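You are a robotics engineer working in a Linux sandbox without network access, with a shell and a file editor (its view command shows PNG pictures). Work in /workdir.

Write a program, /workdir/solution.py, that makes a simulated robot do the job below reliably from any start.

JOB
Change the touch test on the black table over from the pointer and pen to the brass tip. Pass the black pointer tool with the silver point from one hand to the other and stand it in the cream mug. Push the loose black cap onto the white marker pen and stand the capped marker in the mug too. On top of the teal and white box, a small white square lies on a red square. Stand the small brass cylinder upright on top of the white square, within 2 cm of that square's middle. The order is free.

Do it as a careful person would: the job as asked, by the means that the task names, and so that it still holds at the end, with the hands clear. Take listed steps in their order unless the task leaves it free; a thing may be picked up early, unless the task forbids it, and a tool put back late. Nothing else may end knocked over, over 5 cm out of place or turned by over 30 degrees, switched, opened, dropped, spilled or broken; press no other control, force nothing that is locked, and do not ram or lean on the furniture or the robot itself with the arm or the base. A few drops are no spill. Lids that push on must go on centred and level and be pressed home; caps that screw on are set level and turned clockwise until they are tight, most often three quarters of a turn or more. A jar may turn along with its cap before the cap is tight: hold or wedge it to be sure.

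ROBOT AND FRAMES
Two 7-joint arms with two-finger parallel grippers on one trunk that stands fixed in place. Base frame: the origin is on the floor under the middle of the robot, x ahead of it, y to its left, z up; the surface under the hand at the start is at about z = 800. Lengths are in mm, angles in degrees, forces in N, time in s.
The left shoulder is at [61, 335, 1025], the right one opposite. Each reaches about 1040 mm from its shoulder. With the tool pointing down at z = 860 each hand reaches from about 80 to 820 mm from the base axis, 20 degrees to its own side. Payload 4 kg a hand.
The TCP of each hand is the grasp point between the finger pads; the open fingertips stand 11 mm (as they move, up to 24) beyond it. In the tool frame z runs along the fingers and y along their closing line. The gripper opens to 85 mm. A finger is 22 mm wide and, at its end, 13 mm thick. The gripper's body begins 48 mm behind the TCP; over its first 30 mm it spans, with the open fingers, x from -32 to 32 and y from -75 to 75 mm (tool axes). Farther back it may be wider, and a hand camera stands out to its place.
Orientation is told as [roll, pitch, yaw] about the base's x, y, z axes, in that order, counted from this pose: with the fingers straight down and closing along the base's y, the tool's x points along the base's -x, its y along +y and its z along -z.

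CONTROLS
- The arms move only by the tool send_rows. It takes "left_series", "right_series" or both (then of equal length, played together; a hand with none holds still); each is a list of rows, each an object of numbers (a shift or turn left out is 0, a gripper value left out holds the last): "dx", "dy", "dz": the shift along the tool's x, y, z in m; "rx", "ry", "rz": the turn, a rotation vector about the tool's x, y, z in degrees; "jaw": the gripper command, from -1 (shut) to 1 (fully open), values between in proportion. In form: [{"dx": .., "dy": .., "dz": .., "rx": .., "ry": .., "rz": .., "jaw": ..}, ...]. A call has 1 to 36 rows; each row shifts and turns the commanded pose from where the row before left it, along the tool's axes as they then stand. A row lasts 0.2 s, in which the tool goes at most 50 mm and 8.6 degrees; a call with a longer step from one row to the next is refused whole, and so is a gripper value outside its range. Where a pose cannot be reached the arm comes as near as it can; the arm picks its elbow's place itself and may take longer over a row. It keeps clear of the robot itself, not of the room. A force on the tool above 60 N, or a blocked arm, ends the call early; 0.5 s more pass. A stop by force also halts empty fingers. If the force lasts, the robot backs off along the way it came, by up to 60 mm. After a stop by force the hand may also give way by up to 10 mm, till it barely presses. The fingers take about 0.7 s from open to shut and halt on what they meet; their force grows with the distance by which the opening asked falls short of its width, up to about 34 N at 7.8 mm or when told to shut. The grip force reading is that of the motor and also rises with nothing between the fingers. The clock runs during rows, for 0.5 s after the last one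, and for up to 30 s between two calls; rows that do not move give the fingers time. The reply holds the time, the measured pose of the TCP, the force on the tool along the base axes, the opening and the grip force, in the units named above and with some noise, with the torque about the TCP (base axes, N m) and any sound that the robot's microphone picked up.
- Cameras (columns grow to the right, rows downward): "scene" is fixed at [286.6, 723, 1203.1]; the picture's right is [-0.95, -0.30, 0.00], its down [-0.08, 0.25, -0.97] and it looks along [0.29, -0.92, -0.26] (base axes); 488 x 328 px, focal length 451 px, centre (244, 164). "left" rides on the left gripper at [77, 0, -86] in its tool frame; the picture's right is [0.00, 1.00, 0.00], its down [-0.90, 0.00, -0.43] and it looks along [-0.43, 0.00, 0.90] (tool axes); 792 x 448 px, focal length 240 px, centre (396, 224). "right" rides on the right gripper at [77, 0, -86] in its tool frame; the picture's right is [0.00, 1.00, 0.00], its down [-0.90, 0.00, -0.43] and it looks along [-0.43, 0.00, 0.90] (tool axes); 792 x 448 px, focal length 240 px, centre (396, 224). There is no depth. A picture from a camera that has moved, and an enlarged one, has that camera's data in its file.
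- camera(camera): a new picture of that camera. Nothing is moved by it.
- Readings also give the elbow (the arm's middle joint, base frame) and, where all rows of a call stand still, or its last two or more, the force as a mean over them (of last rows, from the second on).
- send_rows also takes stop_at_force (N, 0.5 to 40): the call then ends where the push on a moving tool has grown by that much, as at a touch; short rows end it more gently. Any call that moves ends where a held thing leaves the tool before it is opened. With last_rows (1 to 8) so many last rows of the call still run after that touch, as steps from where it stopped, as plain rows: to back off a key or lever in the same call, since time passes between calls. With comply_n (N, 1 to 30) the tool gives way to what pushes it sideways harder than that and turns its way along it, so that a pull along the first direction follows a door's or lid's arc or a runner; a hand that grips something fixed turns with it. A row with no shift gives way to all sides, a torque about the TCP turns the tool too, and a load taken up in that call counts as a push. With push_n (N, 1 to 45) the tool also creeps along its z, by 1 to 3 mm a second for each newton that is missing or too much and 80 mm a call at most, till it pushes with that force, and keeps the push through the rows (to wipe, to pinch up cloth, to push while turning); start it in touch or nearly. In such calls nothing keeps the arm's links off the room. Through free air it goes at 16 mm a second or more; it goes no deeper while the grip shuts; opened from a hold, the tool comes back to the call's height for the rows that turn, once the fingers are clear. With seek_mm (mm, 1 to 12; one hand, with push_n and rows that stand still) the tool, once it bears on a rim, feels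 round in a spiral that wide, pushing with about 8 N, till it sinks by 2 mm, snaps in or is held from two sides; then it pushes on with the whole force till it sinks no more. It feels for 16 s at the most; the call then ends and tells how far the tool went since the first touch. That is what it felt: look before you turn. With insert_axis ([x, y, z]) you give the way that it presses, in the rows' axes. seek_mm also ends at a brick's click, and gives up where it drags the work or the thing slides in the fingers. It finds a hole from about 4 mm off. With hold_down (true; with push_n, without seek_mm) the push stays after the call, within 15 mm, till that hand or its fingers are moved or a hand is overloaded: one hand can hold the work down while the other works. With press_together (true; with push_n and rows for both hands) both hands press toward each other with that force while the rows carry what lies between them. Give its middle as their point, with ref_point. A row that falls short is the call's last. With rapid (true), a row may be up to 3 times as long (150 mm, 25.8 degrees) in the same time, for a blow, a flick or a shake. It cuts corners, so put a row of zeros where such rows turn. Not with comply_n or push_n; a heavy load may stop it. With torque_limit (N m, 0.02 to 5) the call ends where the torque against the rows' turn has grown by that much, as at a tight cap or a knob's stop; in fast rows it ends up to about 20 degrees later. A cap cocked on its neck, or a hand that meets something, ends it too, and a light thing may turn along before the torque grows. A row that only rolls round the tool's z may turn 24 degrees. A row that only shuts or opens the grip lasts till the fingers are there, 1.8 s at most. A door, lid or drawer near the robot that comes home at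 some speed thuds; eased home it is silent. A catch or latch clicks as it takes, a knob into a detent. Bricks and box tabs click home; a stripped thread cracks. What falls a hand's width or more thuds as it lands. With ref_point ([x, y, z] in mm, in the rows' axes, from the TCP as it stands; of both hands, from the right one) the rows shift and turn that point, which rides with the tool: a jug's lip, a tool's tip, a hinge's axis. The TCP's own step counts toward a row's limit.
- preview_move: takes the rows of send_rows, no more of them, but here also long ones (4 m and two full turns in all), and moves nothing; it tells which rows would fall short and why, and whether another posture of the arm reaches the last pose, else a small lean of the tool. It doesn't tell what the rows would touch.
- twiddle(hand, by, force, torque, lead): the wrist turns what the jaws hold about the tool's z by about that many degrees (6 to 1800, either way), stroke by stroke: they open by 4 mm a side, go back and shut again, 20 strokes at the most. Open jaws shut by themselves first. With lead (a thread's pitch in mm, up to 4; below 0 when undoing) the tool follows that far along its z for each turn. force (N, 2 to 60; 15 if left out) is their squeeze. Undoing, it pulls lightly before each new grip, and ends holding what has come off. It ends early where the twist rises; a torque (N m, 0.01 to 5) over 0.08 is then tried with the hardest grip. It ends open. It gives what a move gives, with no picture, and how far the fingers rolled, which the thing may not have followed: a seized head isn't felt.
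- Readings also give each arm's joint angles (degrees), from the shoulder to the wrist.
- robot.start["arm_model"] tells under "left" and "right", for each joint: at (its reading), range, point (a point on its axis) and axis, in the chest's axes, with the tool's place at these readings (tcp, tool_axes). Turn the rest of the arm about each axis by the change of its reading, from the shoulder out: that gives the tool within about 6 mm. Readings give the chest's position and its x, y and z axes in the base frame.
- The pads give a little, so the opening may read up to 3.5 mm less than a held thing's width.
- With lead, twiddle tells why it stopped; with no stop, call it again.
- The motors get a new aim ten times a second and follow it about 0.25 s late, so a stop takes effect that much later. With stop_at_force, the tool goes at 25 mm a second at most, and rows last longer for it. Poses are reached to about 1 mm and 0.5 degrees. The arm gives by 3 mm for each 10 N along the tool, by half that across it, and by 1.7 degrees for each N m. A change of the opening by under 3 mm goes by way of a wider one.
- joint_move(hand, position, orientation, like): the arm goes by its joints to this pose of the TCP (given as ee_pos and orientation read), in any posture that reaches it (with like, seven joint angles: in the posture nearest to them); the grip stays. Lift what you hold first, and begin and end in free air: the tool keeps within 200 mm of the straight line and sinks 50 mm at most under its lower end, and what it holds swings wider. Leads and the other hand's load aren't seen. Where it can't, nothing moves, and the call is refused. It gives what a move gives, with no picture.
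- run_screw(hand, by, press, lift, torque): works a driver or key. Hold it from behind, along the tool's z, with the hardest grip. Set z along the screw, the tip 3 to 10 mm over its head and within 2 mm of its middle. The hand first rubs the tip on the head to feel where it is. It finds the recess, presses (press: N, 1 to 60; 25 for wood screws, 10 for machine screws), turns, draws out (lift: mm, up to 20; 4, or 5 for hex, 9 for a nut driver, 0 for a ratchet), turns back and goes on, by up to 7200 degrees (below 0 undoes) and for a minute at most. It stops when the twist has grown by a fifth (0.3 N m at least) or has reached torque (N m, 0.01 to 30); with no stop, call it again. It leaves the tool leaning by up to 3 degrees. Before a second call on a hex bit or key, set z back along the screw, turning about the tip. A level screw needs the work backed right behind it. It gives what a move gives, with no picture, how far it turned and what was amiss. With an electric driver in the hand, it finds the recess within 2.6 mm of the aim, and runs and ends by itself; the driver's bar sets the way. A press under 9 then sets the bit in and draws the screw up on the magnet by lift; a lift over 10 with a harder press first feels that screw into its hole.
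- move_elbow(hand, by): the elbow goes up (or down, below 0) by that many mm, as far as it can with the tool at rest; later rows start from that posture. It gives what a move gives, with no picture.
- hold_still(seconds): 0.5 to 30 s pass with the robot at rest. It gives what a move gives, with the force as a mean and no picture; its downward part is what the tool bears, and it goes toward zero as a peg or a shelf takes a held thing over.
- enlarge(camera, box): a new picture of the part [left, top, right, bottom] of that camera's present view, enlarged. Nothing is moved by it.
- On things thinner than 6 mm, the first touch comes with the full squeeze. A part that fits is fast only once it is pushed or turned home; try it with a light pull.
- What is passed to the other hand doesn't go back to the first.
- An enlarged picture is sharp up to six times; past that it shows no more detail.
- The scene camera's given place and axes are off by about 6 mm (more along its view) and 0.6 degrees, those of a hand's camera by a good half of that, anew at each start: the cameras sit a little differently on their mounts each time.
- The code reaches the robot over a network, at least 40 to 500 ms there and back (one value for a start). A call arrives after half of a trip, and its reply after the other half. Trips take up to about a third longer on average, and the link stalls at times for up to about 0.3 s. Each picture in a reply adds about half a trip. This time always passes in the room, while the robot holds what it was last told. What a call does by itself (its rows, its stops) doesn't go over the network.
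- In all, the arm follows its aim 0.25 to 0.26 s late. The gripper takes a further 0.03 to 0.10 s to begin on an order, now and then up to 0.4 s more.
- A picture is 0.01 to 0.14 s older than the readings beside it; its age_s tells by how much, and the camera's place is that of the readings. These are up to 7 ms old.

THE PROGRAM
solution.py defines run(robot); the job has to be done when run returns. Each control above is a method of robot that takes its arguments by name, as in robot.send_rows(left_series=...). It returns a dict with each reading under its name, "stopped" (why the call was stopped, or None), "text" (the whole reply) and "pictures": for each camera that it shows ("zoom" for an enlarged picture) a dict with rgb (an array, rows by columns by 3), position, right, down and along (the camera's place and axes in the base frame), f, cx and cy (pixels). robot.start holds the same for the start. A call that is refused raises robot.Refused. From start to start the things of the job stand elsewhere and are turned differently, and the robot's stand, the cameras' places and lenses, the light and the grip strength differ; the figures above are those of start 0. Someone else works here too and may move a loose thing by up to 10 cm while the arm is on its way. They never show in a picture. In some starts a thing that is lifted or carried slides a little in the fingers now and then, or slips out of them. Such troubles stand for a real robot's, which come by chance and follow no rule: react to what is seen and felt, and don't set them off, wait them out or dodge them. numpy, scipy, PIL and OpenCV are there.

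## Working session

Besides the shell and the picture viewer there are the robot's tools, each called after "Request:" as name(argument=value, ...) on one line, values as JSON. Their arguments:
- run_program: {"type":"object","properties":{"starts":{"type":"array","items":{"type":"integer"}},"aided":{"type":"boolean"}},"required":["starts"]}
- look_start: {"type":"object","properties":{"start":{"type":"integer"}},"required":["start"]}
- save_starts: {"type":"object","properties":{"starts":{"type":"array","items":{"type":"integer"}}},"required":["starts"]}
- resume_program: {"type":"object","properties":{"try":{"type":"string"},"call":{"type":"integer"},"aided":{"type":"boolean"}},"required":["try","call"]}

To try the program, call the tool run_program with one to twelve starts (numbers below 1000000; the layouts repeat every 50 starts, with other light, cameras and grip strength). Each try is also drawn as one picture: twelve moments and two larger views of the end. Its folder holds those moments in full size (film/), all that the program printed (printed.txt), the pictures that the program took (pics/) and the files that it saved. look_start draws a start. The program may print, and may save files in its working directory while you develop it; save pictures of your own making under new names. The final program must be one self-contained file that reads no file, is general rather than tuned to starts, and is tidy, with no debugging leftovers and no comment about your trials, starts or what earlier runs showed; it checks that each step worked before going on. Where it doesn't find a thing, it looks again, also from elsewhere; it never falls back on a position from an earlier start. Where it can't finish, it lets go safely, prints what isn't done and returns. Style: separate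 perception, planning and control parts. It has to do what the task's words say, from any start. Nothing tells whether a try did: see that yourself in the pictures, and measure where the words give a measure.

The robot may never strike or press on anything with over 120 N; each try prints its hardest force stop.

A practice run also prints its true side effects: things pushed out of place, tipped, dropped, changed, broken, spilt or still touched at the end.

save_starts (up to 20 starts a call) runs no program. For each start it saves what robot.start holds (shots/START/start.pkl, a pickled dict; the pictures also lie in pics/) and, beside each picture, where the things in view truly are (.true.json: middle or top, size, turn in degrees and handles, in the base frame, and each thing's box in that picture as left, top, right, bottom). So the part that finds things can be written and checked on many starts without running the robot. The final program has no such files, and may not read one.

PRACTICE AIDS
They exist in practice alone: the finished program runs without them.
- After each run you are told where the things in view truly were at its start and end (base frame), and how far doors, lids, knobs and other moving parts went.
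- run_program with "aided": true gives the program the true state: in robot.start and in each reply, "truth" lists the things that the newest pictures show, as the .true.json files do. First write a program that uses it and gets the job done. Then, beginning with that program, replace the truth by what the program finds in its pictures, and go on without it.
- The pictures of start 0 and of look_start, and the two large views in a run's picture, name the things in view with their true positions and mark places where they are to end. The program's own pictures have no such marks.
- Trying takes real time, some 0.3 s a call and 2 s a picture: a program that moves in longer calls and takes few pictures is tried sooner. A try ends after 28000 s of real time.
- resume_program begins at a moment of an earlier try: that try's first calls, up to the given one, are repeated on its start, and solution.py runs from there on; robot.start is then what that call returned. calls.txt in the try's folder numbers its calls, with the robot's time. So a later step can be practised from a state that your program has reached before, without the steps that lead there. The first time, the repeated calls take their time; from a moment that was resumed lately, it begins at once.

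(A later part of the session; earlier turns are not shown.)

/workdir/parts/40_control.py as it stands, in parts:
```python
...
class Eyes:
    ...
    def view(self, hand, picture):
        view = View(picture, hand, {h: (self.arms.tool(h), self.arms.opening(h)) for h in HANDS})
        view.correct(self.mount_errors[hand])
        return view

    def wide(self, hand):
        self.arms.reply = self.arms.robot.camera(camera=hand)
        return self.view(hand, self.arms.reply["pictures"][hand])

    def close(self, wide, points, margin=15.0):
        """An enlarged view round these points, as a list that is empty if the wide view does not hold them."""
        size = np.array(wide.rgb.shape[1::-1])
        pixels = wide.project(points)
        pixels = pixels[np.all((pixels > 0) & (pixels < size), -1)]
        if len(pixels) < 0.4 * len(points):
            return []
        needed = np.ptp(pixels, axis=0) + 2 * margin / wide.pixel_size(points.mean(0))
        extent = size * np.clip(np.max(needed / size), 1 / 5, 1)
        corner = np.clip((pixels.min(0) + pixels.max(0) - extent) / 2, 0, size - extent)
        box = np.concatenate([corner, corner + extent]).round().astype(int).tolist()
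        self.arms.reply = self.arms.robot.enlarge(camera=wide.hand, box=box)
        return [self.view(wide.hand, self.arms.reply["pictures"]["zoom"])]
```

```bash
            found = [(pose @ turn(Z, 180 * (pose[0, 0] < 0)), score) for pose, score in search(BOX, views, area, count=3)]
        elif shape is WHITE_SQUARE:
            red, score = max(search(RED_SQUARE, views, area, scene.poses[BOX][2, 3], 3), key=lambda fit: fit[1])
            found = search(shape, views, around(red[:3, 3], 12), red[2, 3], 2) if score > LEAST_SCORE[RED_SQUARE] else []
        else:
            found = search(shape, views, area)
            if shape in scene.last_seen and BOX in scene.poses:
                top = scene.poses[BOX]
                found += search(shape, views, np.add(np.repeat(top[:2, 3], 2), (-111, 111, -165, 165)), top[2, 3], 2)
            solids = scene.solids(without=shape)
            found = [fit for fit in found if all(solid.distance(shape.middle(fit[0])) > 0 for solid in solids)]
        if shape in scene.poses:
            found.append(fit_resting(shape, scene.poses[shape], views))
            found[-1] = (found[-1][0], found[-1][1] + 0.03)
        pose, score = max(found, key=lambda fit: fit[1], default=(None, 0.0))
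        if score < LEAST_SCORE[shape]:
            return False
        moved = shape not in scene.poses or distance_between(pose, scene.poses[shape]) > 10
        scene.poses[shape] = fit_resting(shape, pose, views, reach=1.5, finest=0.3)[0]
        scene.last_seen.pop(shape, None)
        if shape is MUG and moved:
            scene.handle = handle_bearing(scene.poses[MUG], views)
        return True

    def look(self, hand, shape, pose):
        wide = self.eyes.wide(hand)
        return [wide] + self.eyes.close(wide, outline_points(shape, pose))

    def watch(self, hand, point, keep_from=(), **wishes):
        """Take a hand to where its camera sees a point."""
        screens = self.scene.solids() + list(keep_from)
        solids = screens + self.arm_solids(OTHER[hand])
        opening = None if hand in self.scene.loads else FULL_OPENING
        plans = look_plans(hand, self.arms.tool(hand), point, self.body(hand, opening or 0.0), solids,
                           screens if keep_from else solids, **wishes)
        self.first_that(lambda plan: self.travel(hand, plan.tool, opening=opening), plans)

    def free_hand(self, point):
        """The hand that is best placed to look at a point."""
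        return min(HANDS, key=lambda hand: np.linalg.norm(point - SHOULDER[hand]) + 500 * (hand in self.scene.loads))

    def find(self, shape):
        """Look for a thing whose place is not known: round where it was last, then all over the table."""
        if shape in self.scene.poses:
            return
        area = BOX_AREA if shape in (BOX, WHITE_SQUARE) else WORK_AREA
        spots = [np.array([x, y, TABLE_Z]) for x in (0.75 * area[0] + 0.25 * area[1], 0.25 * area[0] + 0.75 * area[1])
                 for y in (0.75 * area[2] + 0.25 * area[3], 0.25 * area[2] + 0.75 * area[3])]
        last = self.scene.last_seen.get(shape)
        rounds = [([last], around(last, 170)), ([last], around(last, 250))] if last is not None else []
        views = []
        for points, region in rounds + [(spots, area), (spots, area)]:
            for point in points:
                hand = self.free_hand(point)
                try:
                    self.go_home(OTHER[hand])
                    self.watch(hand, point + 30 * Z, used=[view.eye for view in views], steepest=60)
                except Trouble:
                    continue
                views.append(self.eyes.wide(hand))
            if views and self.recognise(shape, views, region):
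                return
        raise Trouble(f"the {shape.name} was not found")

    def confirm(self, shape, views):
        """Make sure that a thing is where these views show it, and that its neighbours have not been moved."""
        scene = self.scene
        middle = shape.middle(scene.poses[shape])
        if not self.recognise(shape, views, around(middle, 40 if shape is WHITE_SQUARE else 120)):
            del scene.poses[shape]
            scene.last_seen[shape] = middle
            raise Trouble(f"the {shape.name} is no longer where it was")
        for other in {POINTER, MARKER, CAPPED, CAP, BRASS, MUG} & set(scene.poses) - self.placed - {shape}:
            pose = scene.poses[other]
            near = np.linalg.norm(other.middle(pose) - middle) < 260
            if near and views_of(other, pose, views) and fit_resting(other, pose, views, 3.0, 1.0)[1] < LEAST_SCORE[other]:
                self.recognise(other, views, around(other.middle(pose), 120))

    def measure_grip(self, hand, wides):
        """Measure how a thing sits in a hand, from enlargements of these views."""
        load = self.scene.loads[hand]
        points = outline_points(load.shape, self.arms.tool(hand) @ load.grip)
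        views = [view for wide in wides for view in self.eyes.close(wide, points)]
        grip, score = fit_held(load.shape, load.grip, views, hand)
        if score > LEAST_HELD_SCORE:
            load.grip = grip

    # Picking and putting

    def pick(self, shape, planner):
        """Pick a thing up by the first of planner()'s plans that can be carried out; returns the hand."""
        def approach_alone(plan):
            self.go_home(OTHER[plan.hand])
            return self.approach(plan)

        for _ in range(4):
            self.find(shape)
            plan, expected = self.first_that(approach_alone, planner()), self.scene.poses[shape]
            self.confirm(shape, self.look(plan.hand, shape, expected))
            if distance_between(self.scene.poses[shape], expected) < 12:
                break
        else:
            raise Trouble(f"the {shape.name} does not stay in one place")
        hand, change = plan.hand, self.scene.poses[shape] @ inverse(expected)
        goal = change @ plan.tool
        self.arms.move(hand, [backed_off(goal, 45)], step=15.0)
        if self.arms.feel(hand, goal, 5.0) and distance_between(self.arms.tool(hand), goal) > 4:
            self.back_off(hand)
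            raise Trouble(f"the fingers met something on their way to the {shape.name}")
        self.arms.settle(hand, goal)
        self.arms.set_opening(hand, 0.0)
        if not -5.5 < self.arms.opening(hand) - 2 * shape.radius < 3:
            self.arms.set_opening(hand, plan.opening)
            self.back_off(hand)
            raise Trouble(f"the fingers did not close properly on the {shape.name}")
        del self.scene.poses[shape]
        self.scene.loads[hand] = Load(shape, plan.grip)
        try:
            self.arms.move(hand, [shifted(goal, 50 * Z)], step=15.0)
        finally:
            self.check_holds()
        return hand

    def lower(self, plan):
        """Lower a load until it touches; returns how far above its planned place it stopped."""
        self.arms.settle(plan.hand, plan.hover)
        self.arms.feel(plan.hand, shifted(plan.tool, -12 * Z), 3.0)
        self.check_holds()
        return self.arms.tool(plan.hand)[2, 3] - plan.tool[2, 3]

    def let_go(self, plan):
        """Open the fingers a little and draw them back; the thing is taken to stay as it was held."""
        hand = plan.hand
        load = self.scene.loads.pop(hand)
        self.scene.poses[load.shape] = self.arms.tool(hand) @ load.grip
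        self.arms.set_opening(hand, plan.opening)
        self.back_off(hand)

    def lay_down(self, hand, choices):
        """Lay a held thing on a free part of the table, so that it can be taken up in one of the chosen ways."""
        load = self.scene.loads[hand]
        self.go_home(OTHER[hand])
        self.measure_grip(hand, [self.eyes.wide(hand)])
        goals, costs = table_goals(self.scene, hand, load, choices)
        plan = self.first_that(self.approach, put_plans(self.scene, hand, self.arms.tool(hand), load, goals, costs, 35))
        self.lower(plan)
        self.let_go(plan)
        place = load.shape.middle(self.scene.poses.pop(load.shape))
        self.scene.last_seen[load.shape] = place
        self.arms.set_opening(hand, FULL_OPENING)
        self.recognise(load.shape, [self.eyes.wide(hand)], around(place, 80))

    def take(self, shape, hands, wanted, anyhow, usable):
        """Have one of these hands hold a thing in a usable way, laying it down for a new grasp if need be.

        wanted(hand) gives the grasps that suit what comes next, and anyhow those that do to fetch it.
        """
        def planner():
            lying_down = abs(self.scene.poses[shape][2, 2]) < 0.5
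            skews = np.arange(-45, 46, 15) if lying_down else (0,)
            ways = [lambda h: pick_plans(self.scene, h, self.arms.tool(h), shape, wanted(h)),
                    lambda h: pick_plans(self.scene, h, self.arms.tool(h), shape, anyhow, skews)]
            for way in ways:
                yield from heapq.merge(*map(way, hands), key=lambda plan: plan.cost)

        for _ in range(3):
            hand = self.scene.holder(shape) or self.pick(shape, planner)
            if usable(hand, self.scene.loads[hand]):
                return hand
            hands = [hand]
            self.lay_down(hand, wanted(hand))
        raise Trouble(f"no usable grasp of the {shape.name} was found")

    def bring_over(self, hand, target, planner):
        """Carry a load to its hover over a target while the other hand watches; returns the plan."""
        watcher = OTHER[hand]

        def approach_watched(plan):
            load = self.scene.loads[hand]
            busy = [solid for tool in (plan.hover, plan.tool) for solid in arm_solids(hand, tool, plan.opening)]
            self.watch(watcher, along(plan.hover @ load.grip, load.shape.length / 2), busy, facing=plan.tool[:3, 1])
            return self.approach(plan)

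        self.find(target)
        plan = self.first_that(approach_watched, planner())
        for _ in range(3):
            wides = [self.eyes.wide(h) for h in HANDS]
            self.measure_grip(hand, wides)
            points = outline_points(target, self.scene.poses[target])
            self.confirm(target, [view for wide in wides for view in self.eyes.close(wide, points, 120.0)] or wides)
            before = self.arms.tool(hand)
            far = distance_between(next(planner(), plan).hover, before) > 60
            plan = self.first_that(approach_watched if far else self.approach, planner())
            if distance_between(plan.hover, before) < 30:
                return plan
        raise Trouble(f"the hand does not come to rest over the {target.name}")

    # Working with both hands

    def meet(self, plans):
        """Bring both hands to their hovers; returns the plan of the hand that is to come closer."""
        def approach_both(plan):
            partner = plan.partner
            body = hand_spheres(self.arms.opening(plan.hand), self.scene.loads[plan.hand])
            if clearance(plan.tool[None], body, self.arm_solids(partner.hand), plan.hand)[0] < 25:
                self.go_home(partner.hand)
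            return self.travel(plan.hand, plan.tool, [plan.tool @ make_pose(-70 * Z)]) and self.approach(partner)

        return self.first_that(approach_both, plans).partner

    def held_pose(self, hand):
        return self.arms.tool(hand) @ self.scene.loads[hand].grip

    def hand_on(self, giver, load):
        """Open the giver's fingers, draw them back and make sure that the other hand has the load."""
        del self.scene.loads[giver]
        self.scene.loads[OTHER[giver]] = load
        self.arms.set_opening(giver, 2 * load.shape.radius + 18)
        self.arms.move(giver, [self.arms.tool(giver) @ make_pose(-70 * Z)], step=15.0)
        self.check_holds()

    def pass_pointer(self, giver):
        receiver = OTHER[giver]
        plan = self.meet(handover_plans(self.scene, giver, self.scene.loads[giver]))
        expected = self.held_pose(giver)
        self.measure_grip(giver, [self.eyes.wide(hand) for hand in HANDS])
        change = self.held_pose(giver) @ inverse(expected)
        hover, goal = change @ plan.hover, change @ plan.tool
        holding = hand_solids(self.arms.tool(giver), self.arms.opening(giver))
        if clearance(np.array([hover, goal]), hand_spheres(plan.opening), holding).min() < 0:
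            raise Trouble("the pointer has slid too far to be taken as planned")
        self.arms.move(receiver, [hover], step=15.0)
        if not self.arms.feel(receiver, goal, 4.0):
            self.arms.settle(receiver, goal)
            self.arms.set_opening(receiver, 0.0)
        if self.arms.opening(giver) < 4 or not -5.5 < self.arms.opening(receiver) - 2 * POINTER.radius < 3:
            self.arms.set_opening(receiver, plan.opening)
            self.arms.move(receiver, [hover], step=15.0)
            self.check_holds()
            raise Trouble(f"the {receiver} hand did not get hold of the pointer")
        self.hand_on(giver, Load(POINTER, inverse(self.arms.tool(receiver)) @ self.held_pose(giver)))

    def aim_cap(self, marker_hand):
        """Line the cap up in front of the nib; returns the cap hand's pose with the cap home."""
        cap_hand, loads = OTHER[marker_hand], self.scene.loads
        self.meet(capping_plans(self.scene, marker_hand, loads[marker_hand], loads[cap_hand]))
        for _ in range(4):
            wides = [self.eyes.wide(hand) for hand in HANDS]
            for hand in HANDS:
                self.measure_grip(hand, wides)
            marker, now = self.held_pose(marker_hand), self.arms.tool(cap_hand)
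            seats = marker @ seated(np.arange(0, 360, 0.5)) @ inverse(loads[cap_hand].grip)
            seat = seats[np.argmin(distance_between(seats, now, lever=1000.0))]
            hover = shifted(seat, CAP_STANDOFF * marker[:3, 2])
            holding = hand_solids(self.arms.tool(marker_hand), self.arms.opening(marker_hand))
            if clearance(seat[None], hand_spheres(2 * CAP.radius), holding)[0] < 3:
                raise Trouble("marker or cap has slid too far for the hands to come together")
            self.arms.move(cap_hand, [hover], step=15.0)
            self.arms.settle(cap_hand, hover)
            if distance_between(hover, now) < 8:
                return seat
        raise Trouble("the cap could not be lined up with the marker")

    def press_cap(self, marker_hand):
        cap_hand = OTHER[marker_hand]
        seat, axis = self.aim_cap(marker_hand), self.held_pose(marker_hand)[:3, 2]
        unloaded = self.arms.force(cap_hand) - self.arms.force(marker_hand)

        def push():
            return (self.arms.force(cap_hand) - self.arms.force(marker_hand) - unloaded) @ axis / 2

        def gap():
            return (self.arms.tool(cap_hand) - seat)[:3, 3] @ axis

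        self.arms.feel(cap_hand, shifted(seat, 4 * axis), 8.0)
        fast = False
        if gap() < 18:
            while push() < 30 and gap() > -20 and not self.arms.heard("snap"):
                self.arms.nudge(cap_hand, -2.0 * axis)
                self.check_holds()
            deepest = gap()
            while not fast and gap() < deepest + 20:
                self.arms.nudge(cap_hand, axis * max(push() / 3, 1.0))
                fast = push() < -3
        if not fast:
            self.arms.move(cap_hand, [shifted(seat, CAP_STANDOFF * axis)], step=10.0)
            self.check_holds()
            raise Trouble("the cap did not go on")
        self.arms.nudge(cap_hand, -1.5 * axis)
        self.check_holds()
        self.hand_on(marker_hand, Load(CAPPED, self.scene.loads[cap_hand].grip @ inverse(seated(0.0))))


E
cat > parts/60_job.py <<'E'
# ======================================================================================
# The job
# ======================================================================================

def exists(plans, limit=9.0):
    return any(plan.cost < limit for plan in itertools.islice(plans, 1))


class Job(Skills):
    """The three tasks. Each goes on from the present state, so that it can be called again after trouble."""

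    def __init__(self, robot):
        super().__init__(robot)
        self.giver = None
        self.passed = self.capped = False
        self.blocked_spots = []

    def take_stock(self):
        views = self.survey()
        if self.recognise(BOX, views, BOX_AREA):
            self.recognise(WHITE_SQUARE, views, around(self.scene.poses[BOX][:3, 3], 150))
        for shape in (MUG, MARKER, POINTER, BRASS, CAP):
            self.recognise(shape, views, WORK_AREA)

    def mug_floor(self):
        self.find(MUG)
        return along(self.scene.poses[MUG], MUG_DEPTH)

    def mug_plans(self, hand, load):
        goals, costs = mug_goals(self.scene, load, self.blocked_spots)
        return put_plans(self.scene, hand, self.arms.tool(hand), load, goals, costs, MUG_DEPTH + 35)

    def square_plans(self, hand, load):
        return put_plans(self.scene, hand, self.arms.tool(hand), load, *square_goals(self.scene, load), 35)

    def stand_in_mug(self, shape, hands, ends, anyhow):
        floor = self.mug_floor()
        hand = self.take(shape, hands, lambda h: fit_to_stand(h, shape, ends, floor), anyhow,
                         lambda h, load: exists(self.mug_plans(h, load)))
        load = self.scene.loads[hand]
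        plan = self.bring_over(hand, MUG, lambda: self.mug_plans(hand, load))
        short = self.lower(plan)
        front_down = load.grip[2, 2] > 0
        foot = along(self.held_pose(hand), shape.length * front_down)
        self.recognise(MUG, [self.eyes.wide(OTHER[hand])], around(floor, 120))
        if short > 12 or np.linalg.norm((foot - self.mug_floor())[:2]) > MUG_BORE:
            self.blocked_spots.append(foot)
            self.arms.move(hand, [plan.hover], step=15.0)
            raise Trouble(f"the {shape.name} did not go down into the mug")
        self.let_go(plan)
        self.placed.add(shape)
        self.blocked_spots.clear()
        self.check_mug(hand, {shape: front_down})

    def check_mug(self, hand, things):
        mug = self.scene.poses[MUG]
        self.go_home(OTHER[hand])
        self.watch(hand, mug[:3, 3] + 40 * Z, facing=Z)
        views = self.look(hand, MUG, mug)
        for shape, front_down in things.items():
            pose, score = fit_in_mug(shape, mug, views[1:], front_down)
            self.scene.poses[shape] = pose

    def stow_pointer(self):
        self.mug_floor()
        if not self.passed:
            self.giver = self.take(POINTER, [self.giver] if self.giver else HANDS, lambda hand: POINTER_MIDDLE,
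                                   POINTER_ANYHOW, lambda hand, load: exists(handover_plans(self.scene, hand, load)))
            self.pass_pointer(self.giver)
            self.passed = True
        self.stand_in_mug(POINTER, [OTHER[self.giver]], POINTER_BUTT, POINTER_ANYHOW)

    def stow_marker(self):
        if not self.capped:
            floor = self.mug_floor()
            on_marker = (seated(0.0) @ CAP_END[0], CAP_END[1])
            cap_hand = self.take(CAP, ["right"], lambda hand: (CAP_END[0], fit_to_stand(hand, CAPPED, on_marker, floor)[1]),
                                 CAP_ANYHOW, lambda hand, load: True)
            marker_hand = self.take(MARKER, [OTHER[cap_hand]], lambda hand: MARKER_MIDDLE, MARKER_ANYHOW,
                                    lambda hand, load: exists(capping_plans(self.scene, hand, load, self.scene.loads[cap_hand])))
            self.press_cap(marker_hand)
            self.capped = True
        self.stand_in_mug(CAPPED, HANDS, CAPPED_END, CAPPED_ANYHOW)

    def set_brass(self):
        self.find(BOX)
        self.find(WHITE_SQUARE)
        square = self.scene.poses[WHITE_SQUARE][:3, 3]
        hand = self.take(BRASS, HANDS, lambda h: fit_to_stand(h, BRASS, BRASS_END, square), BRASS_ANYHOW,
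                         lambda h, load: exists(self.square_plans(h, load)))
        plan = self.bring_over(hand, WHITE_SQUARE, lambda: self.square_plans(hand, self.scene.loads[hand]))
        if abs(self.lower(plan)) > 8:
            self.arms.move(hand, [plan.hover], step=15.0)
            raise Trouble("the brass cylinder did not come down on the white square")
        self.let_go(plan)
        self.placed.add(BRASS)

    def do(self):
        self.take_stock()
        tasks = {POINTER: self.stow_pointer, BRASS: self.set_brass, CAPPED: self.stow_marker}
        for shape, task in tasks.items():
            for _ in range(5):
                try:
                    task()
                    break
                except Trouble as trouble:
                    print("Trouble:", trouble)
        for hand in HANDS:
            self.go_home(hand)


def run(robot):
    Job(robot).do()
E
sed -i 's/^import functools$/import functools\nimport heapq/' parts/00_head.py
cat > dev/debug.py <<'E'


# ---------------------------------------------------------------- development logging
import pickle, time, traceback
np.set_printoptions(precision=1, suppress=True, linewidth=250)
_LOG = open('log.txt', 'a')
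_J = [None]
_DUMP = []
_NAMES = {'pointer': 'black pointer tool', 'marker': 'white marker pen', 'capped marker': 'white marker pen', 'cap': 'black marker cap',
          'brass cylinder': 'brass test cylinder', 'mug': 'mug', 'box': 'teal and white box', 'white square': 'white square'}
_T = {}
_N = [0]
def _log(*a):
    print(f"[{_N[0]} {_J[0].arms.reply.get('time_s', 0):.0f}s c{time.process_time():.0f}]", *a, file=_LOG, flush=True)
def _desc(hand, t):
    z = t[:3, 2]
    return f'{hand[0]}{t[:3,3].round()} tilt {angle_between(-Z,z):.0f} az {bearing(z):.0f} tw {twist_of(hand,t):.0f}'
def _gd(g):
    return f'o{g[:3,3]} ax{np.degrees(np.arctan2(g[0,2],g[2,2])):.1f}'
class _Spy:
    def __init__(self, robot):
        self._r, self.start, self.Refused = robot, robot.start, robot.Refused
    def __getattr__(self, name):
        f = getattr(self._r, name)
        def call(**k):
            r = f(**k); _N[0] += 1
            for t in r.get('truth') or []: _T[t['name']] = t
            ex = [l for l in r['text'].split('\n') if l and not l.startswith(('left_', 'right_', 'chest', 'time_s')) and 'allow' not in l]
            if name == 'preview_move':
                if 'fall short' in r['text']: _log('  preview:', r['text'][:230].replace('\n', ' '))
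            elif name not in ('camera', 'enlarge'):
                _J[0].arms.reply = r
                for h in HANDS:
                    if h + '_series' in k or k.get('hand') == h:
                        t = _J[0].arms.tool(h)
                        _log('   ', name[:4], len(k.get(h + '_series', [])), k.get('stop_at_force', ''), _desc(h, t), 'w', r[h + '_gripper_width'], r[h + '_grip_force'], 'F', r[h + '_ft_force'],
                             'q', np.round(r[h + '_joint angles']).astype(int).tolist(), 'de', int(np.linalg.norm(elbow_and_wrist(h, t)[0] - r[h + '_elbow'])), r['stopped'] or '', ex or '')
            return r
        return call
def _wrap(cls, name, before=None, after=None):
    f = getattr(cls, name)
    def g(self, *a, **k):
        if before: before(self, *a, **k)
        try:
            r = f(self, *a, **k)
        except Trouble as e:
            if not getattr(e, 'seen', 0): e.seen = 1; _log('TROUBLE in', name, e)
            raise
        if after: after(self, r, *a, **k)
        return r
    setattr(cls, name, g)
def _nm(a): return ' '.join(x.name if isinstance(x, Shape) else x for x in a if isinstance(x, (Shape, str)))
for _n in 'pick lay_down bring_over pass_pointer press_cap aim_cap watch go_home let_go hand_on stow_pointer stow_marker set_brass check_mug confirm find lower'.split():
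    if hasattr(Job, _n):
        _wrap(Job, _n, None if _n in ('find', 'go_home', 'confirm') else (lambda n: lambda s, *a, **k: _log(n, _nm(a)))(_n))
def _rec(s, r, shape, views, area):
    t = _T.get(_NAMES[shape.name]); p = s.scene.poses.get(shape)
    sc = None if p is None else round(fit_resting(shape, p, views, 0.3, 1.0)[1], 2)
    _log('  recognise', shape.name, r, sc, None if p is None else (shape.middle(p), round(float(bearing(p[:3, 2]))), round(p[2, 2])), t and (t['centre'], t['yaw'], t['tilt']))
    if not r: _dump('rec', shape=shape.name, views=views, area=area, pose=p, truth=t)
_wrap(Job, 'recognise', after=_rec)
def _dump(kind, views, **k):
    vs = [dict(png=cv2.imencode('.png', v.rgb)[1], f=v.f, cx=v.cx, cy=v.cy, pose=v.pose, hand=v.hand, hands=v.hands) for v in views]
    with open('dump.pkl', 'ab') as f: pickle.dump(dict(kind=kind, n=_N[0], views=vs, **k), f)
_fit_held = fit_held
def fit_held(shape, grip, views, holder):
    g, s = _fit_held(shape, grip, views, holder)
    t = _T.get(_NAMES[shape.name]); w = _J[0].arms.tool(holder) @ g
    _log('  held', shape.name, holder, len(views), f'{s:.2f}', _gd(grip), '->', _gd(g), '| mid', along(w, 64.5 if shape is CAPPED else shape.length / 2), f'tilt {angle_between(w[:3,2], Z):.1f}', t and (t['centre'], t['yaw'], t['tilt']))
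    _dump('held', views, shape=shape.name, grip=grip, fit=g, score=s, holder=holder, truth=t)
    return g, s
_fit_in_mug = fit_in_mug
def fit_in_mug(shape, mug, views, *a):
    p, s = _fit_in_mug(shape, mug, views, *a)
    t = _T.get(_NAMES[shape.name])
    _log('  in mug', shape.name, f'{s:.2f}', along(p, 64.5 if shape is CAPPED else shape.length / 2), f'tilt {angle_between(p[:3,2], Z):.1f}', t and (t['centre'], t['yaw'], t['tilt']))
    _dump('mug', views, shape=shape.name, mug=mug, fit=p, score=s, truth=t)
    return p, s
_wrap(Job, 'approach', lambda s, p: _log('  plan', f'{p.cost:.1f}', _desc(p.hand, p.tool), p.opening, '' if p.grip is None else _gd(p.grip)))
def run(robot):
    job = _J[0] = Job(_Spy(robot))
    for t in robot.start.get('truth') or []: _T[t['name']] = t
    try:
        job.do()
    except Exception:
        _log(traceback.format_exc()); print(traceback.format_exc()[-600:])
    _log('END', [s.name for s in job.placed]); print('placed', len(job.placed), 'calls', _N[0], 'cpu', int(time.process_time()))
E
cat > dev/build.sh <<'E'
#!/bin/bash
cd /workdir
if [ "$1" = final ]; then cat parts/*.py > solution.py; else cat parts/*.py dev/debug.py $1 > solution.py; fi
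python3 -m pyflakes solution.py 2>/dev/null | head; python3 -c "import ast;ast.parse(open('solution.py').read())"; wc -l solution.py
E
chmod +x dev/build.sh; dev/build.sh
cat > dev/t_plan2.py <<'E'
from t_plan import *
for k in map(int,sys.argv[1:]):
    s=scene_of(k);print(k)
    for h in HANDS:
        for ch,sk in((POINTER_MIDDLE,(0,)),(POINTER_ANYHOW,np.arange(-45,46,15))):
            p,dt=first(pick_plans(s,h,HOME[h],POINTER,ch,sk))
            if p is None:continue
            L=Load(POINTER,p.grip)
            t=time.time();r=routes(h,HOME[h],p.hover,hand_spheres(p.opening),s.solids());print('  route',len(r),r and len(r[0]),round(time.time()-t,1))
            m,dt=first(handover_plans(s,h,L))
            print('  hand',p.grip[:3,3],p.grip[:3,2],f'{dt:.1f}s',m and (round(m.cost,1),desc(h,m.tool),desc(OTHER[h],m.partner.tool)))
            t=time.time();g=table_goals(s,h,L,POINTER_MIDDLE);q,dt=first(put_plans(s,h,p.hover,L,*g,35));print('  lay',round(time.time()-t,1),q and (round(q.cost,1),q.tool[:3,3],desc(h,q.tool)))
            if m:
                L2=Load(POINTER,inverse(m.partner.tool)@m.tool@p.grip)
                q,dt=first(put_plans(s,OTHER[h],m.partner.tool,L2,*mug_goals(s,L2),122));print('  mug',round(dt,1),q and (round(q.cost,1),q.tool[:3,3],desc(OTHER[h],q.tool)))
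                if q:
                    busy=arm_solids(OTHER[h],q.hover,40)+arm_solids(OTHER[h],q.tool,40)+s.solids()
                    w,dt=first(look_plans(h,m.tool,POINTER.middle(q.hover@L2.grip),hand_spheres(85),busy,busy,facing=q.tool[:3,1]));print('  watch',round(dt,1),w and (round(w.cost,1),w.tool[:3,3],desc(h,w.tool)))
            break
    c,_=first(pick_plans(s,'right',HOME['right'],CAP,CAP_END));p,_=first(pick_plans(s,'left',HOME['left'],MARKER,MARKER_MIDDLE))
    m,dt=first(capping_plans(s,'left',Load(MARKER,p.grip),Load(CAP,c.grip)))
    print('  cap',desc('left',p.tool),p.grip[:3,3],p.grip[:3,2],f'{dt:.1f}s',m and (round(m.cost,1),desc('left',m.tool),desc('right',m.partner.tool),(inverse(m.tool)@m.partner.tool)[1,1].round(2)))
E
cd dev; python3 t_plan2.py 5 12 24
```

```text
1792 solution.py
5
  route 17 2 0.3
  hand [56.   0.  14.7] [-1. -0.  0.] 2.2s (np.float64(0.3), '[l tilt 45 az -100 tw -45 s 0.0]', '[r tilt 47 az 101 tw -4 s 0.0]')
  lay 0.1 (np.float64(0.7), array([440. , 117. , 825.7]), '[l tilt 0 az 61 tw -90 s 0.0]')
  mug 0.2 (np.float64(1.8), array([ 585.62, -203.87,  925.64]), '[r tilt 36 az 30 tw 30 s 0.0]')
  watch 0.3 (np.float64(1.4), array([507.39, -70.86, 994.41]), '[l tilt 68 az -80 tw -30 s 0.2]')
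  route 17 2 0.2
  hand [-56.   -0.   14.7] [1. 0. 0.] 0.6s (np.float64(0.2), '[r tilt 45 az -40 tw 90 s 0.0]', '[l tilt 34 az 23 tw -78 s 0.0]')
  lay 0.1 (np.float64(0.6), array([439.22, 117.1 , 825.7 ]), '[r tilt 0 az 46 tw 75 s 0.0]')
  mug 0.2 (np.float64(1.9), array([ 583.65, -205.95,  923.96]), '[l tilt 46 az -60 tw -60 s 0.0]')
  watch 0.3 (np.float64(2.3), array([ 504.82, -278.14, 1101.74]), '[r tilt 68 az 60 tw -90 s 0.3]')
  cap [l tilt 15 az -92 tw -92 s 0.0] [57.96  0.   35.48] [-0.97 -0.   -0.26] 0.1s (np.float64(0.4), '[l tilt 60 az -120 tw 75 s 0.2]', '[r tilt 19 az 26 tw -28 s 0.0]', np.float64(-0.0))
12
  route 17 4 0.2
  hand [33.42 -0.   65.54] [-0.64 -0.   -0.77] 0.4s (np.float64(0.2), '[l tilt 30 az -60 tw -75 s 0.0]', '[r tilt 61 az 103 tw -69 s 0.1]')
  lay 0.1 (np.float64(1.7), array([ 436.72, -227.74,  827.52]), '[l tilt 50 az -75 tw -75 s 0.2]')
  mug 0.2 (np.float64(2.1), array([ 713.12, -114.18,  923.96]), '[r tilt 46 az 30 tw 30 s 0.0]')
  watch 0.3 (np.float64(1.5), array([ 592.43,  -23.9 , 1004.57]), '[l tilt 68 az -60 tw 0 s 0.2]')
  route 17 2 0.2
  hand [33.42 -0.   65.54] [-0.64 -0.   -0.77] 0.2s (np.float64(0.3), '[r tilt 30 az 60 tw 75 s 0.0]', '[l tilt 61 az -103 tw 69 s 0.1]')
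  lay 0.1 (np.float64(1.6), array([ 669.01, -246.35,  827.52]), '[r tilt 50 az 30 tw 30 s 0.3]')
  mug 0.2 (np.float64(2.3), array([ 692.24, -102.94,  922.39]), '[l tilt 54 az -30 tw -30 s 0.0]')
  watch 0.3 (np.float64(1.7), array([ 578.37, -197.16, 1004.57]), '[r tilt 68 az 60 tw 0 s 0.2]')
  cap [l tilt 21 az -48 tw -94 s 0.0] [57.96 -0.   41.48] [-0.97  0.   -0.26] 0.1s (np.float64(0.4), '[l tilt 60 az -100 tw 75 s 0.1]', '[r tilt 33 az 13 tw -15 s 0.1]', np.float64(0.0))
24
  route 1 2 0.2
  hand [25.71 -0.   54.35] [-0.64 -0.   -0.77] 0.2s (np.float64(0.2), '[l tilt 60 az -100 tw -45 s 0.1]', '[r tilt 66 az 82 tw -48 s 0.1]')
  lay 0.2 (np.float64(1.8), array([440.22, -60.81, 826.24]), '[l tilt 50 az -75 tw -75 s 0.7]')
  mug 0.2 (np.float64(2.1), array([ 699.02, -164.43,  924.32]), '[r tilt 44 az -0 tw 0 s 0.0]')
  watch 0.4 (np.float64(1.5), array([629.64, -34.1 , 994.41]), '[l tilt 68 az -80 tw -30 s 0.1]')
  route 17 4 0.2
  hand [-30.64  -0.    -4.01] [0.77 0.   0.64] 0.1s (np.float64(1.5), '[r tilt 60 az 100 tw -60 s 0.0]', '[l tilt 36 az -44 tw -75 s 0.0]')
  lay 0.1 (np.float64(1.6), array([423.52,  91.46, 827.63]), '[r tilt 40 az 60 tw 60 s 0.3]')
  mug 0.2 (np.float64(2.1), array([ 701.92, -153.63,  924.32]), '[l tilt 44 az -30 tw -30 s 0.0]')
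  watch 0.3 (np.float64(1.7), array([ 586.58, -247.01, 1004.57]), '[r tilt 68 az 60 tw 0 s 0.1]')
  cap [l tilt 15 az -92 tw -92 s 0.2] [57.96  0.   35.48] [-0.97 -0.   -0.26] 0.1s (np.float64(0.3), '[l tilt 60 az -120 tw 75 s 0.1]', '[r tilt 16 az 58 tw -26 s 0.0]', np.float64(-0.0))
```

```bash
cd /workdir; wc -l parts/* dev/debug.py
```

```text
   18 parts/00_head.py
  124 parts/10_geometry.py
  147 parts/20_view.py
  139 parts/22_shapes.py
  178 parts/24_fit.py
  197 parts/30_space.py
  283 parts/32_plans.py
  121 parts/40_control.py
  385 parts/50_skills.py
  113 parts/60_job.py
   87 dev/debug.py
 1792 total
```

Request:
run_program(starts=[5], aided=true)

```text
start 5: the program ran to its end; ended at 3 s after 2 calls; force stops 0; side effects: none; picture: runs/007_start5/film.png
truly, at the start (base frame, mm): black pointer tool middle [506.0, -45.0, 811.0], turned 74.0 degrees; mug middle [582.0, -223.0, 847.0], turned -94.0 degrees; white marker pen middle [572.0, -36.0, 808.0], turned -2.0 degrees; brass test cylinder middle [639.0, 58.0, 820.0], turned 85.0 degrees; white square middle [640.0, 290.0, 894.0], turned 0.0 degrees; black marker cap middle [449.0, -80.0, 821.0], turned 0.0 degrees; lamp head middle [648.0, 385.0, 1375.0], turned to 0.0 degrees (shut -25.0, open 25.0)
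truly, at the end (base frame, mm): black pointer tool middle [506.0, -45.0, 811.0], turned 74.0 degrees; mug middle [582.0, -223.0, 847.0], turned -94.0 degrees; white marker pen middle [572.0, -36.0, 808.0], turned -2.0 degrees; brass test cylinder middle [639.0, 58.0, 820.0], turned 85.0 degrees; white square middle [640.0, 290.0, 894.0], turned 0.0 degrees; black marker cap middle [449.0, -80.0, 821.0], turned 0.0 degrees; red test square middle [640.0, 290.0, 886.0], turned 0.0 degrees; teal and white box middle [653.0, 317.0, 840.0], turned -1.0 degrees; camera lead middle [828.0, 289.0, 1028.0]
truly, parts that move: lamp head turns from -25 (shut) to 25 (open) degrees: 0 at the start, 0 to 0 on the way, 0 at the end

  File "solution.py", line 1191, in wide
    return self.view(hand, self.arms.reply["pictures"][hand])
           ~~~~~~~~~^^^^^^^^^^^^^^^^^^^^^^^^^^^^^^^^^^^^^^^^^
  File "solution.py", line 1185, in view
    view = View(picture, hand, {h: (self.arms.tool(h), self.arms.opening(h)) for h in HANDS})
                                    ~~~~~~~~~~~~~~^^^
  File "solution.py", line 1115, in tool
    turned = Rotation.from_euler("xyz", self.reply[f"{hand}_orientation"], degrees=True).as_matrix()
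                                        ~~~~~~~~~~^^^^^^^^^^^^^^^^^^^^^^^
KeyError: 'left_orientation'

placed 0 calls 2 cpu 0
```

```bash
cd /workdir; python3 - <<'E'
p='parts/40_control.py';s=open(p).read()
s=s.replace('''        self.arms.reply = self.arms.robot.camera(camera=hand)
        return self.view(hand, self.arms.reply["pictures"][hand])''','''        return self.view(hand, self.arms.robot.camera(camera=hand)["pictures"][hand])''')
s=s.replace('''        self.arms.reply = self.arms.robot.enlarge(camera=wide.hand, box=box)
        return [self.view(wide.hand, self.arms.reply["pictures"]["zoom"])]''','''        return [self.view(wide.hand, self.arms.robot.enlarge(camera=wide.hand, box=box)["pictures"]["zoom"])]''')
open(p,'w').write(s)
E
dev/build.sh
```

```text
1790 solution.py
```

Request:
run_program(starts=[5], aided=true)

```text
start 5: the program ran to its end; ended at 658 s after 312 calls; force stops 0; side effects: marker is still touched; marker/cap is still touched; picture: runs/008_start5/film.png
truly, at the start (base frame, mm): black pointer tool middle [506.0, -45.0, 811.0], turned 74.0 degrees; mug middle [582.0, -223.0, 847.0], turned -94.0 degrees; white marker pen middle [572.0, -36.0, 808.0], turned -2.0 degrees; brass test cylinder middle [639.0, 58.0, 820.0], turned 85.0 degrees; white square middle [640.0, 290.0, 894.0], turned 0.0 degrees; black marker cap middle [449.0, -80.0, 821.0], turned 0.0 degrees; lamp head middle [648.0, 385.0, 1375.0], turned to 0.0 degrees (shut -25.0, open 25.0)
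truly, at the end (base frame, mm): black pointer tool middle [567.0, -30.0, 812.0], turned 63.0 degrees; mug middle [582.0, -223.0, 847.0], turned -94.0 degrees; white marker pen middle [435.0, 285.0, 958.0], turned 42.0 degrees; brass test cylinder middle [639.0, 289.0, 917.0], turned 114.0 degrees; white square middle [640.0, 290.0, 894.0], turned 0.0 degrees; black marker cap middle [431.0, -287.0, 968.0], turned -13.0 degrees; red test square middle [640.0, 290.0, 886.0], turned 0.0 degrees; teal and white box middle [653.0, 317.0, 840.0], turned -1.0 degrees; camera lead middle [828.0, 289.0, 1028.0]
truly, parts that move: lamp head turns from -25 (shut) to 25 (open) degrees: 0 at the start, 0 to 0 on the way, 0 at the end; lamp swivel foot turns from -60 (shut) to 60 (open) degrees: 0 at the start, 0 to 0 on the way, 0 at the end; lower lamp arm turns from -20 (shut) to 20 (open) degrees: 0 at the start, 0 to 0 on the way, 0 at the end
Trouble: the pointer slipped out of the right hand
Trouble: no way was found to get there
Trouble: the pointer slipped out of the right hand
Trouble: the pointer was not found
Trouble: the pointer was not found
Trouble: the marker is no longer where it was
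Trouble: the marker slipped out of the left hand
Trouble: marker or cap has slid too far for the hands to come together
Trouble: the cap did not go on
Trouble: marker or cap has slid too far for the hands to come together
placed 1 calls 312 cpu 347
```

```bash
cd /workdir; cut -c1-260 runs/008_start5/log.txt | sed -n 1,100p
```

```text
[1 3s c1]     send 13  l[ 398.  169. 1039.] tilt 0 az 0 tw -90 w 85.3 0.0 F [0.5, -0.9, 0.0] q [31, 10, 7, 97, -1, 73, 66] de 3  
[1 3s c1]     send 13  r[ 401. -201. 1041.] tilt 0 az -153 tw 90 w 85.0 0.0 F [0.3, 0.1, 0.6] q [-8, 12, -35, 97, 7, 74, 62] de 41  
[4 7s c1]     send 15  l[ 422.  110. 1021.] tilt 20 az -20 tw -0 w 85.3 0.2 F [0.2, -0.1, -0.3] q [44, 5, 10, 110, 5, 46, -37] de 3  
[4 7s c1]     send 15  r[ 419. -218. 1019.] tilt 20 az 10 tw -0 w 85.0 0.1 F [0.3, -0.3, 0.4] q [-7, -1, -26, 117, 4, 44, -22] de 6  
[7 9s c1]     send 6  l[ 601.   40. 1022.] tilt 35 az -25 tw -10 w 85.3 0.2 F [0.4, 0.5, -0.1] q [36, 22, 9, 95, -3, 28, -16] de 13  
[7 9s c1]     send 6  r[ 622. -229. 1017.] tilt 35 az 10 tw 0 w 85.0 0.1 F [1.0, -0.6, 1.1] q [-7, 18, -22, 103, 19, 26, -26] de 41  
[9 9s c28]   recognise box True 0.59 (array([653. , 317.2, 880. ]), 0, 1) ([653.0, 317.0, 840.0], -1.0, 0)
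[9 9s c29]   recognise white square True 0.48 (array([639.5, 290. , 897. ]), 0, 1) ([640.0, 290.0, 894.0], 0.0, 0)
[9 9s c30]   recognise mug True 0.6 (array([ 583. , -204. ,  847.5]), 0, -1) ([582.0, -223.0, 847.0], -94.0, 0)
[9 9s c48]   recognise marker True 0.41 (array([572.8, -36. , 808.5]), 87, 0) ([572.0, -36.0, 808.0], -2.0, 90)
[9 9s c62]   recognise pointer True 0.51 (array([506., -45., 811.]), 73, 0) ([506.0, -45.0, 811.0], 74.0, 0)
[9 9s c65]   recognise brass cylinder True 0.64 (array([638.8,  58.8, 820. ]), 0, -1) ([639.0, 58.0, 820.0], 85.0, 0)
[9 9s c68]   recognise cap True 0.54 (array([449.8, -79.2, 821. ]), 0, -1) ([449.0, -80.0, 821.0], 0.0, 0)
[9 9s c68] stow_pointer 
[9 9s c68] pick pointer
[11 42s c68]     send 8  l[430. 292. 976.] tilt 35 az -45 tw -35 w 85.3 0.0 F [0.3, 0.0, 0.1] q [-56, 6, -38, 128, -46, 39, 88] de 28  
[11 42s c68]   plan 0.3 r[505. -48. 826.] tilt 0 az 44 tw 73 50.0 o[-56.   -0.   14.7] ax90.0
[13 47s c69]     send 15  r[503. -48. 899.] tilt 0 az -178 tw 73 w 50.2 0.1 F [0.1, 0.1, -0.3] q [11, 43, -38, 81, 27, 66, 20] de 111  
[15 47s c73]   recognise pointer True 0.35 (array([506.2, -44.5, 811. ]), 74, 0) ([506.0, -45.0, 811.0], 74.0, 0)
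[15 47s c74]   recognise cap True 0.33 (array([450., -80., 821.]), 0, -1) ([449.0, -80.0, 821.0], 0.0, 0)
[16 53s c74]     send 3  r[506. -48. 872.] tilt 0 az 10 tw 74 w 50.2 0.0 F [0.1, -1.0, -0.5] q [11, 44, -37, 83, 29, 62, 19] de 110  
[17 56s c74]     send 11 5.0 r[505. -47. 824.] tilt 0 az 10 tw 74 w 50.2 0.0 F [-0.3, 1.4, 0.4] q [12, 48, -37, 86, 33, 56, 16] de 117  
[18 57s c74]     send 2  r[506. -46. 826.] tilt 0 az 163 tw 73 w 50.2 0.0 F [-0.8, -0.7, 0.2] q [12, 49, -37, 85, 32, 57, 16] de 117  
[19 58s c74]     send 2  r[505. -48. 826.] tilt 0 az -178 tw 74 w 50.2 0.0 F [-0.3, -0.1, -0.3] q [12, 49, -37, 86, 32, 57, 17] de 117  
[20 60s c74]     send 3  r[505. -48. 826.] tilt 0 az 10 tw 74 w 24.3 40.5 F [0.1, -0.3, 1.2] q [12, 48, -37, 86, 33, 56, 16] de 120  
[21 62s c74]     send 5  r[506. -47. 875.] tilt 0 az -106 tw 74 w 0.3 32.3 F [0.6, -0.3, 0.0] q [11, 45, -38, 82, 30, 63, 19] de 114 stopped in row 5 (right hand): the held thing left the tool; the commanded pose is now the measured one ['stopped in row 5 (rig
[21 62s c74] TROUBLE in pick the pointer slipped out of the right hand
[21 62s c74] stow_pointer 
[21 62s c74] pick pointer
[21 62s c74] watch right
[23 64s c74]     send 4  r[ 474. -105.  971.] tilt 5 az -121 tw 60 w 84.7 0.0 F [-0.6, -0.5, -0.1] q [8, 34, -37, 82, 22, 76, 13] de 95  
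[24 64s c82]   recognise pointer True 0.52 (array([505.9, -47.1, 811. ]), 75, 0) ([506.0, -47.0, 811.0], 74.0, 0)
[24 64s c82]   plan 0.2 r[505. -50. 826.] tilt 0 az 46 tw 75 50.0 o[-56.   -0.   14.7] ax90.0
[26 73s c82]     send 4  r[505. -46. 895.] tilt 0 az -106 tw 74 w 50.0 0.0 F [0.4, -0.1, -0.1] q [12, 43, -38, 81, 28, 65, 21] de 108  
[28 73s c86]   recognise pointer True 0.35 (array([505.9, -47.1, 811. ]), 75, 0) ([506.0, -47.0, 811.0], 74.0, 0)
[29 78s c86]     send 3  r[505. -52. 870.] tilt 0 az 101 tw 74 w 50.0 0.0 F [0.4, 0.7, 0.0] q [10, 45, -38, 84, 30, 62, 20] de 112  
[30 81s c86]     send 10 5.0 r[506. -50. 826.] tilt 0 az 75 tw 75 w 50.0 0.1 F [-0.4, -0.3, -0.3] q [12, 48, -36, 86, 32, 56, 18] de 116  
[31 83s c86]     send 3  r[506. -50. 826.] tilt 0 az 75 tw 75 w 24.2 40.5 F [-0.6, -0.5, 0.0] q [12, 48, -36, 86, 32, 56, 18] de 115  
[32 84s c86]     send 5  r[506. -50. 876.] tilt 0 az -34 tw 74 w 24.2 40.9 F [0.1, 0.3, -1.1] q [11, 44, -38, 83, 29, 62, 20] de 112  
[32 84s c87] pass_pointer right
[34 87s c87]     send 9  r[501. -29. 949.] tilt 45 az -40 tw 90 w 24.2 41.0 F [0.3, -0.6, -0.6] q [45, 41, -23, 86, 60, 80, 1] de 71  
[34 87s c87]   plan 0.2 l[494. -79. 972.] tilt 34 az 23 tw -78 46.0 
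[36 89s c88]     send 3  r[500. -31. 950.] tilt 45 az -40 tw 105 w 24.2 40.8 F [0.1, 1.0, -1.2] q [44, 42, -25, 86, 60, 81, 15] de 78  
[36 89s c88]   plan 0.2 l[506. -75. 979.] tilt 24 az 25 tw -66 46.0 
[38 92s c88]     send 8  r[438. -30. 951.] tilt 30 az -60 tw 75 w 24.2 40.3 F [0.2, 0.5, -0.6] q [40, 39, -26, 80, 41, 85, 0] de 71  
[38 92s c88]   plan 0.3 l[424. -79. 966.] tilt 27 az 31 tw -98 46.0 
[40 94s c89]     send 4  r[500. -30. 949.] tilt 30 az -59 tw 75 w 24.2 40.1 F [0.2, -0.3, -0.2] q [38, 43, -24, 72, 43, 85, 7] de 65  
[40 94s c89]   plan 0.3 l[484. -79. 966.] tilt 27 az 31 tw -98 46.0 
[42 96s c90]     send 4  r[501. -30. 951.] tilt 45 az -40 tw 75 w 24.2 40.5 F [-0.7, 0.2, -0.7] q [46, 41, -20, 86, 58, 79, -13] de 58  
[42 96s c90]   plan 0.3 l[483. -79. 964.] tilt 43 az 19 tw -90 46.0 
[44 99s c90]     send 7  r[501. -29. 949.] tilt 60 az -40 tw 105 w 24.2 41.0 F [1.1, -0.1, -0.4] q [53, 47, -18, 88, 68, 88, 6] de 62  
[44 99s c90]   plan 0.3 l[500. -72. 987.] tilt 30 az 21 tw -61 46.0 
[46 103s c91]     send 11  r[500. -30. 952.] tilt 29 az -40 tw 60 w 24.2 40.5 F [-0.5, 0.0, -0.5] q [38, 36, -22, 84, 45, 72, -14] de 63  
[46 103s c91]   plan 0.3 l[474. -77. 952.] tilt 44 az 26 tw -109 46.0 
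[48 106s c92]     send 9  r[440. -31. 948.] tilt 45 az -40 tw 105 w 24.2 40.7 F [0.9, -0.4, -0.5] q [48, 39, -26, 93, 58, 83, 8] de 78  
[48 106s c92]   plan 0.3 l[446. -75. 979.] tilt 24 az 25 tw -66 46.0 
[48 106s c92] TROUBLE in pass_pointer no way was found to get there
[48 106s c92] stow_pointer 
[48 106s c93] pass_pointer right
[50 109s c93]     send 4  r[499. -29. 952.] tilt 45 az -40 tw 90 w 24.2 40.8 F [0.0, -0.4, -0.9] q [45, 41, -22, 86, 59, 80, 2] de 66  
[50 109s c93]   plan 0.2 l[494. -79. 972.] tilt 34 az 23 tw -78 46.0 
[52 111s c94]     send 3  r[500. -29. 949.] tilt 45 az -40 tw 105 w 0.0 32.6 F [0.2, -0.1, -0.6] q [44, 42, -24, 86, 60, 81, 16] de 73  
[52 111s c94] TROUBLE in pass_pointer the pointer slipped out of the right hand
[52 111s c94] stow_pointer 
[52 111s c94] pick pointer
[52 111s c94] watch right
[54 113s c94]     send 6  r[461. -42. 979.] tilt 30 az -60 tw 90 w 85.2 0.1 F [-0.1, -0.4, 0.6] q [37, 38, -28, 77, 42, 88, 19] de 70  
[55 113s c101]   recognise pointer False None None ([567.0, -30.0, 812.0], 63.0, 90)
[55 113s c101] watch right
[57 126s c102]     send 24  r[473. -57. 978.] tilt 30 az 120 tw -30 w 85.2 0.1 F [0.8, 0.1, -1.0] q [3, 34, -20, 82, -19, 71, -44] de 54  
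[58 126s c117]   recognise pointer False None None ([567.0, -30.0, 812.0], 63.0, 90)
[58 126s c117] watch right
[60 144s c117]     send 6  r[ 433. -274.  978.] tilt 18 az 139 tw -30 w 85.2 0.0 F [0.0, -0.6, -0.5] q [-11, 24, -15, 93, -6, 77, -31] de 32  
[63 148s c118]     send 15  r[ 430. -291.  981.] tilt 35 az 45 tw 35 w 85.2 0.2 F [-1.4, 0.4, -0.2] q [-52, 5, -34, 128, -46, 40, 87] de 19  
[63 148s c118] watch left
[65 151s c118]     send 7  l[413. 227. 911.] tilt 42 az -100 tw -30 w 85.3 0.1 F [1.3, -0.1, 0.0] q [-37, 34, -31, 111, -28, 56, 57] de 96  
[68 153s c118]     send 7  l[428. 289. 980.] tilt 35 az -45 tw -35 w 85.3 0.1 F [-0.2, -0.1, 0.2] q [-56, 5, -39, 128, -46, 40, 87] de 24  
[68 153s c118] watch right
[70 156s c119]     send 8  r[ 730. -306.  940.] tilt 18 az 40 tw 0 w 85.2 0.0 F [0.3, -0.2, -0.4] q [0, 45, 8, 61, -20, 63, 13] de 16  
[73 159s c119]     send 8  r[ 427. -293.  978.] tilt 35 az 45 tw 35 w 85.2 0.0 F [-0.7, 0.5, -0.9] q [-44, 5, -26, 128, -47, 41, 89] de 13  
[73 159s c119] watch left
[75 162s c119]     send 9  l[733. 140. 941.] tilt 18 az 0 tw -30 w 85.3 0.1 F [0.0, 0.1, -0.8] q [20, 46, 4, 58, 2, 59, 12] de 4  
[76 162s c137]   recognise pointer False None None ([567.0, -30.0, 812.0], 63.0, 90)
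[78 183s c137]     send 9  l[431. 295. 977.] tilt 35 az -45 tw -35 w 85.3 0.1 F [0.0, -0.4, -0.4] q [-42, 5, -23, 128, -48, 41, 90] de 15  
[78 183s c137] watch right
[80 187s c138]     send 14  r[ 411. -313.  974.] tilt 30 az -39 tw 90 w 85.2 0.0 F [-0.7, 1.3, -0.5] q [-24, 6, -53, 126, 46, 48, 30] de 29  
[83 190s c138]     send 14  r[ 430. -290.  979.] tilt 35 az 45 tw 35 w 85.2 0.0 F [-0.8, -0.1, -0.5] q [-46, 5, -29, 128, -46, 40, 87] de 16  
[83 190s c138] watch left
[85 199s c139]     send 15  l[349. 139. 928.] tilt 55 az 20 tw -90 w 85.3 0.1 F [-0.3, 0.1, 0.5] q [-59, -42, -114, 134, 44, 26, -14] de 211  
[88 204s c139]     send 15  l[430. 291. 980.] tilt 35 az -45 tw -35 w 85.3 0.0 F [0.7, -0.9, -0.2] q [40, 4, 65, 130, -54, 48, 97] de 32  
[88 204s c139] watch right
[90 208s c139]     send 11  r[ 729. -261.  942.] tilt 17 az -40 tw 0 w 85.2 0.0 F [0.9, 0.1, 0.3] q [20, 47, 19, 58, -1, 65, -8] de 39  
[93 211s c140]     send 11  r[ 429. -290.  979.] tilt 35 az 45 tw 35 w 85.2 0.0 F [-0.4, 0.3, -0.5] q [-55, 6, -38, 128, -46, 39, 87] de 27  
[93 211s c140] watch left
[95 215s c140]     send 16  l[735. 249. 976.] tilt 55 az -80 tw 30 w 85.3 0.1 F [0.2, -0.4, -0.3] q [0, 61, 43, 52, -88, 101, 4] de 97  
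[96 215s c162]   recognise pointer False None None ([567.0, -30.0, 812.0], 63.0, 90)
[96 215s c162] TROUBLE in find the pointer was not found
[96 215s c162] stow_pointer 
[96 215s c162] pick pointer
[98 242s c162]     send 16  l[431. 290. 980.] tilt 35 az -45 tw -35 w 85.3 0.3 F [-0.8, 0.0, 0.3] q [42, 5, 67, 130, -53, 48, 96] de 38  
```

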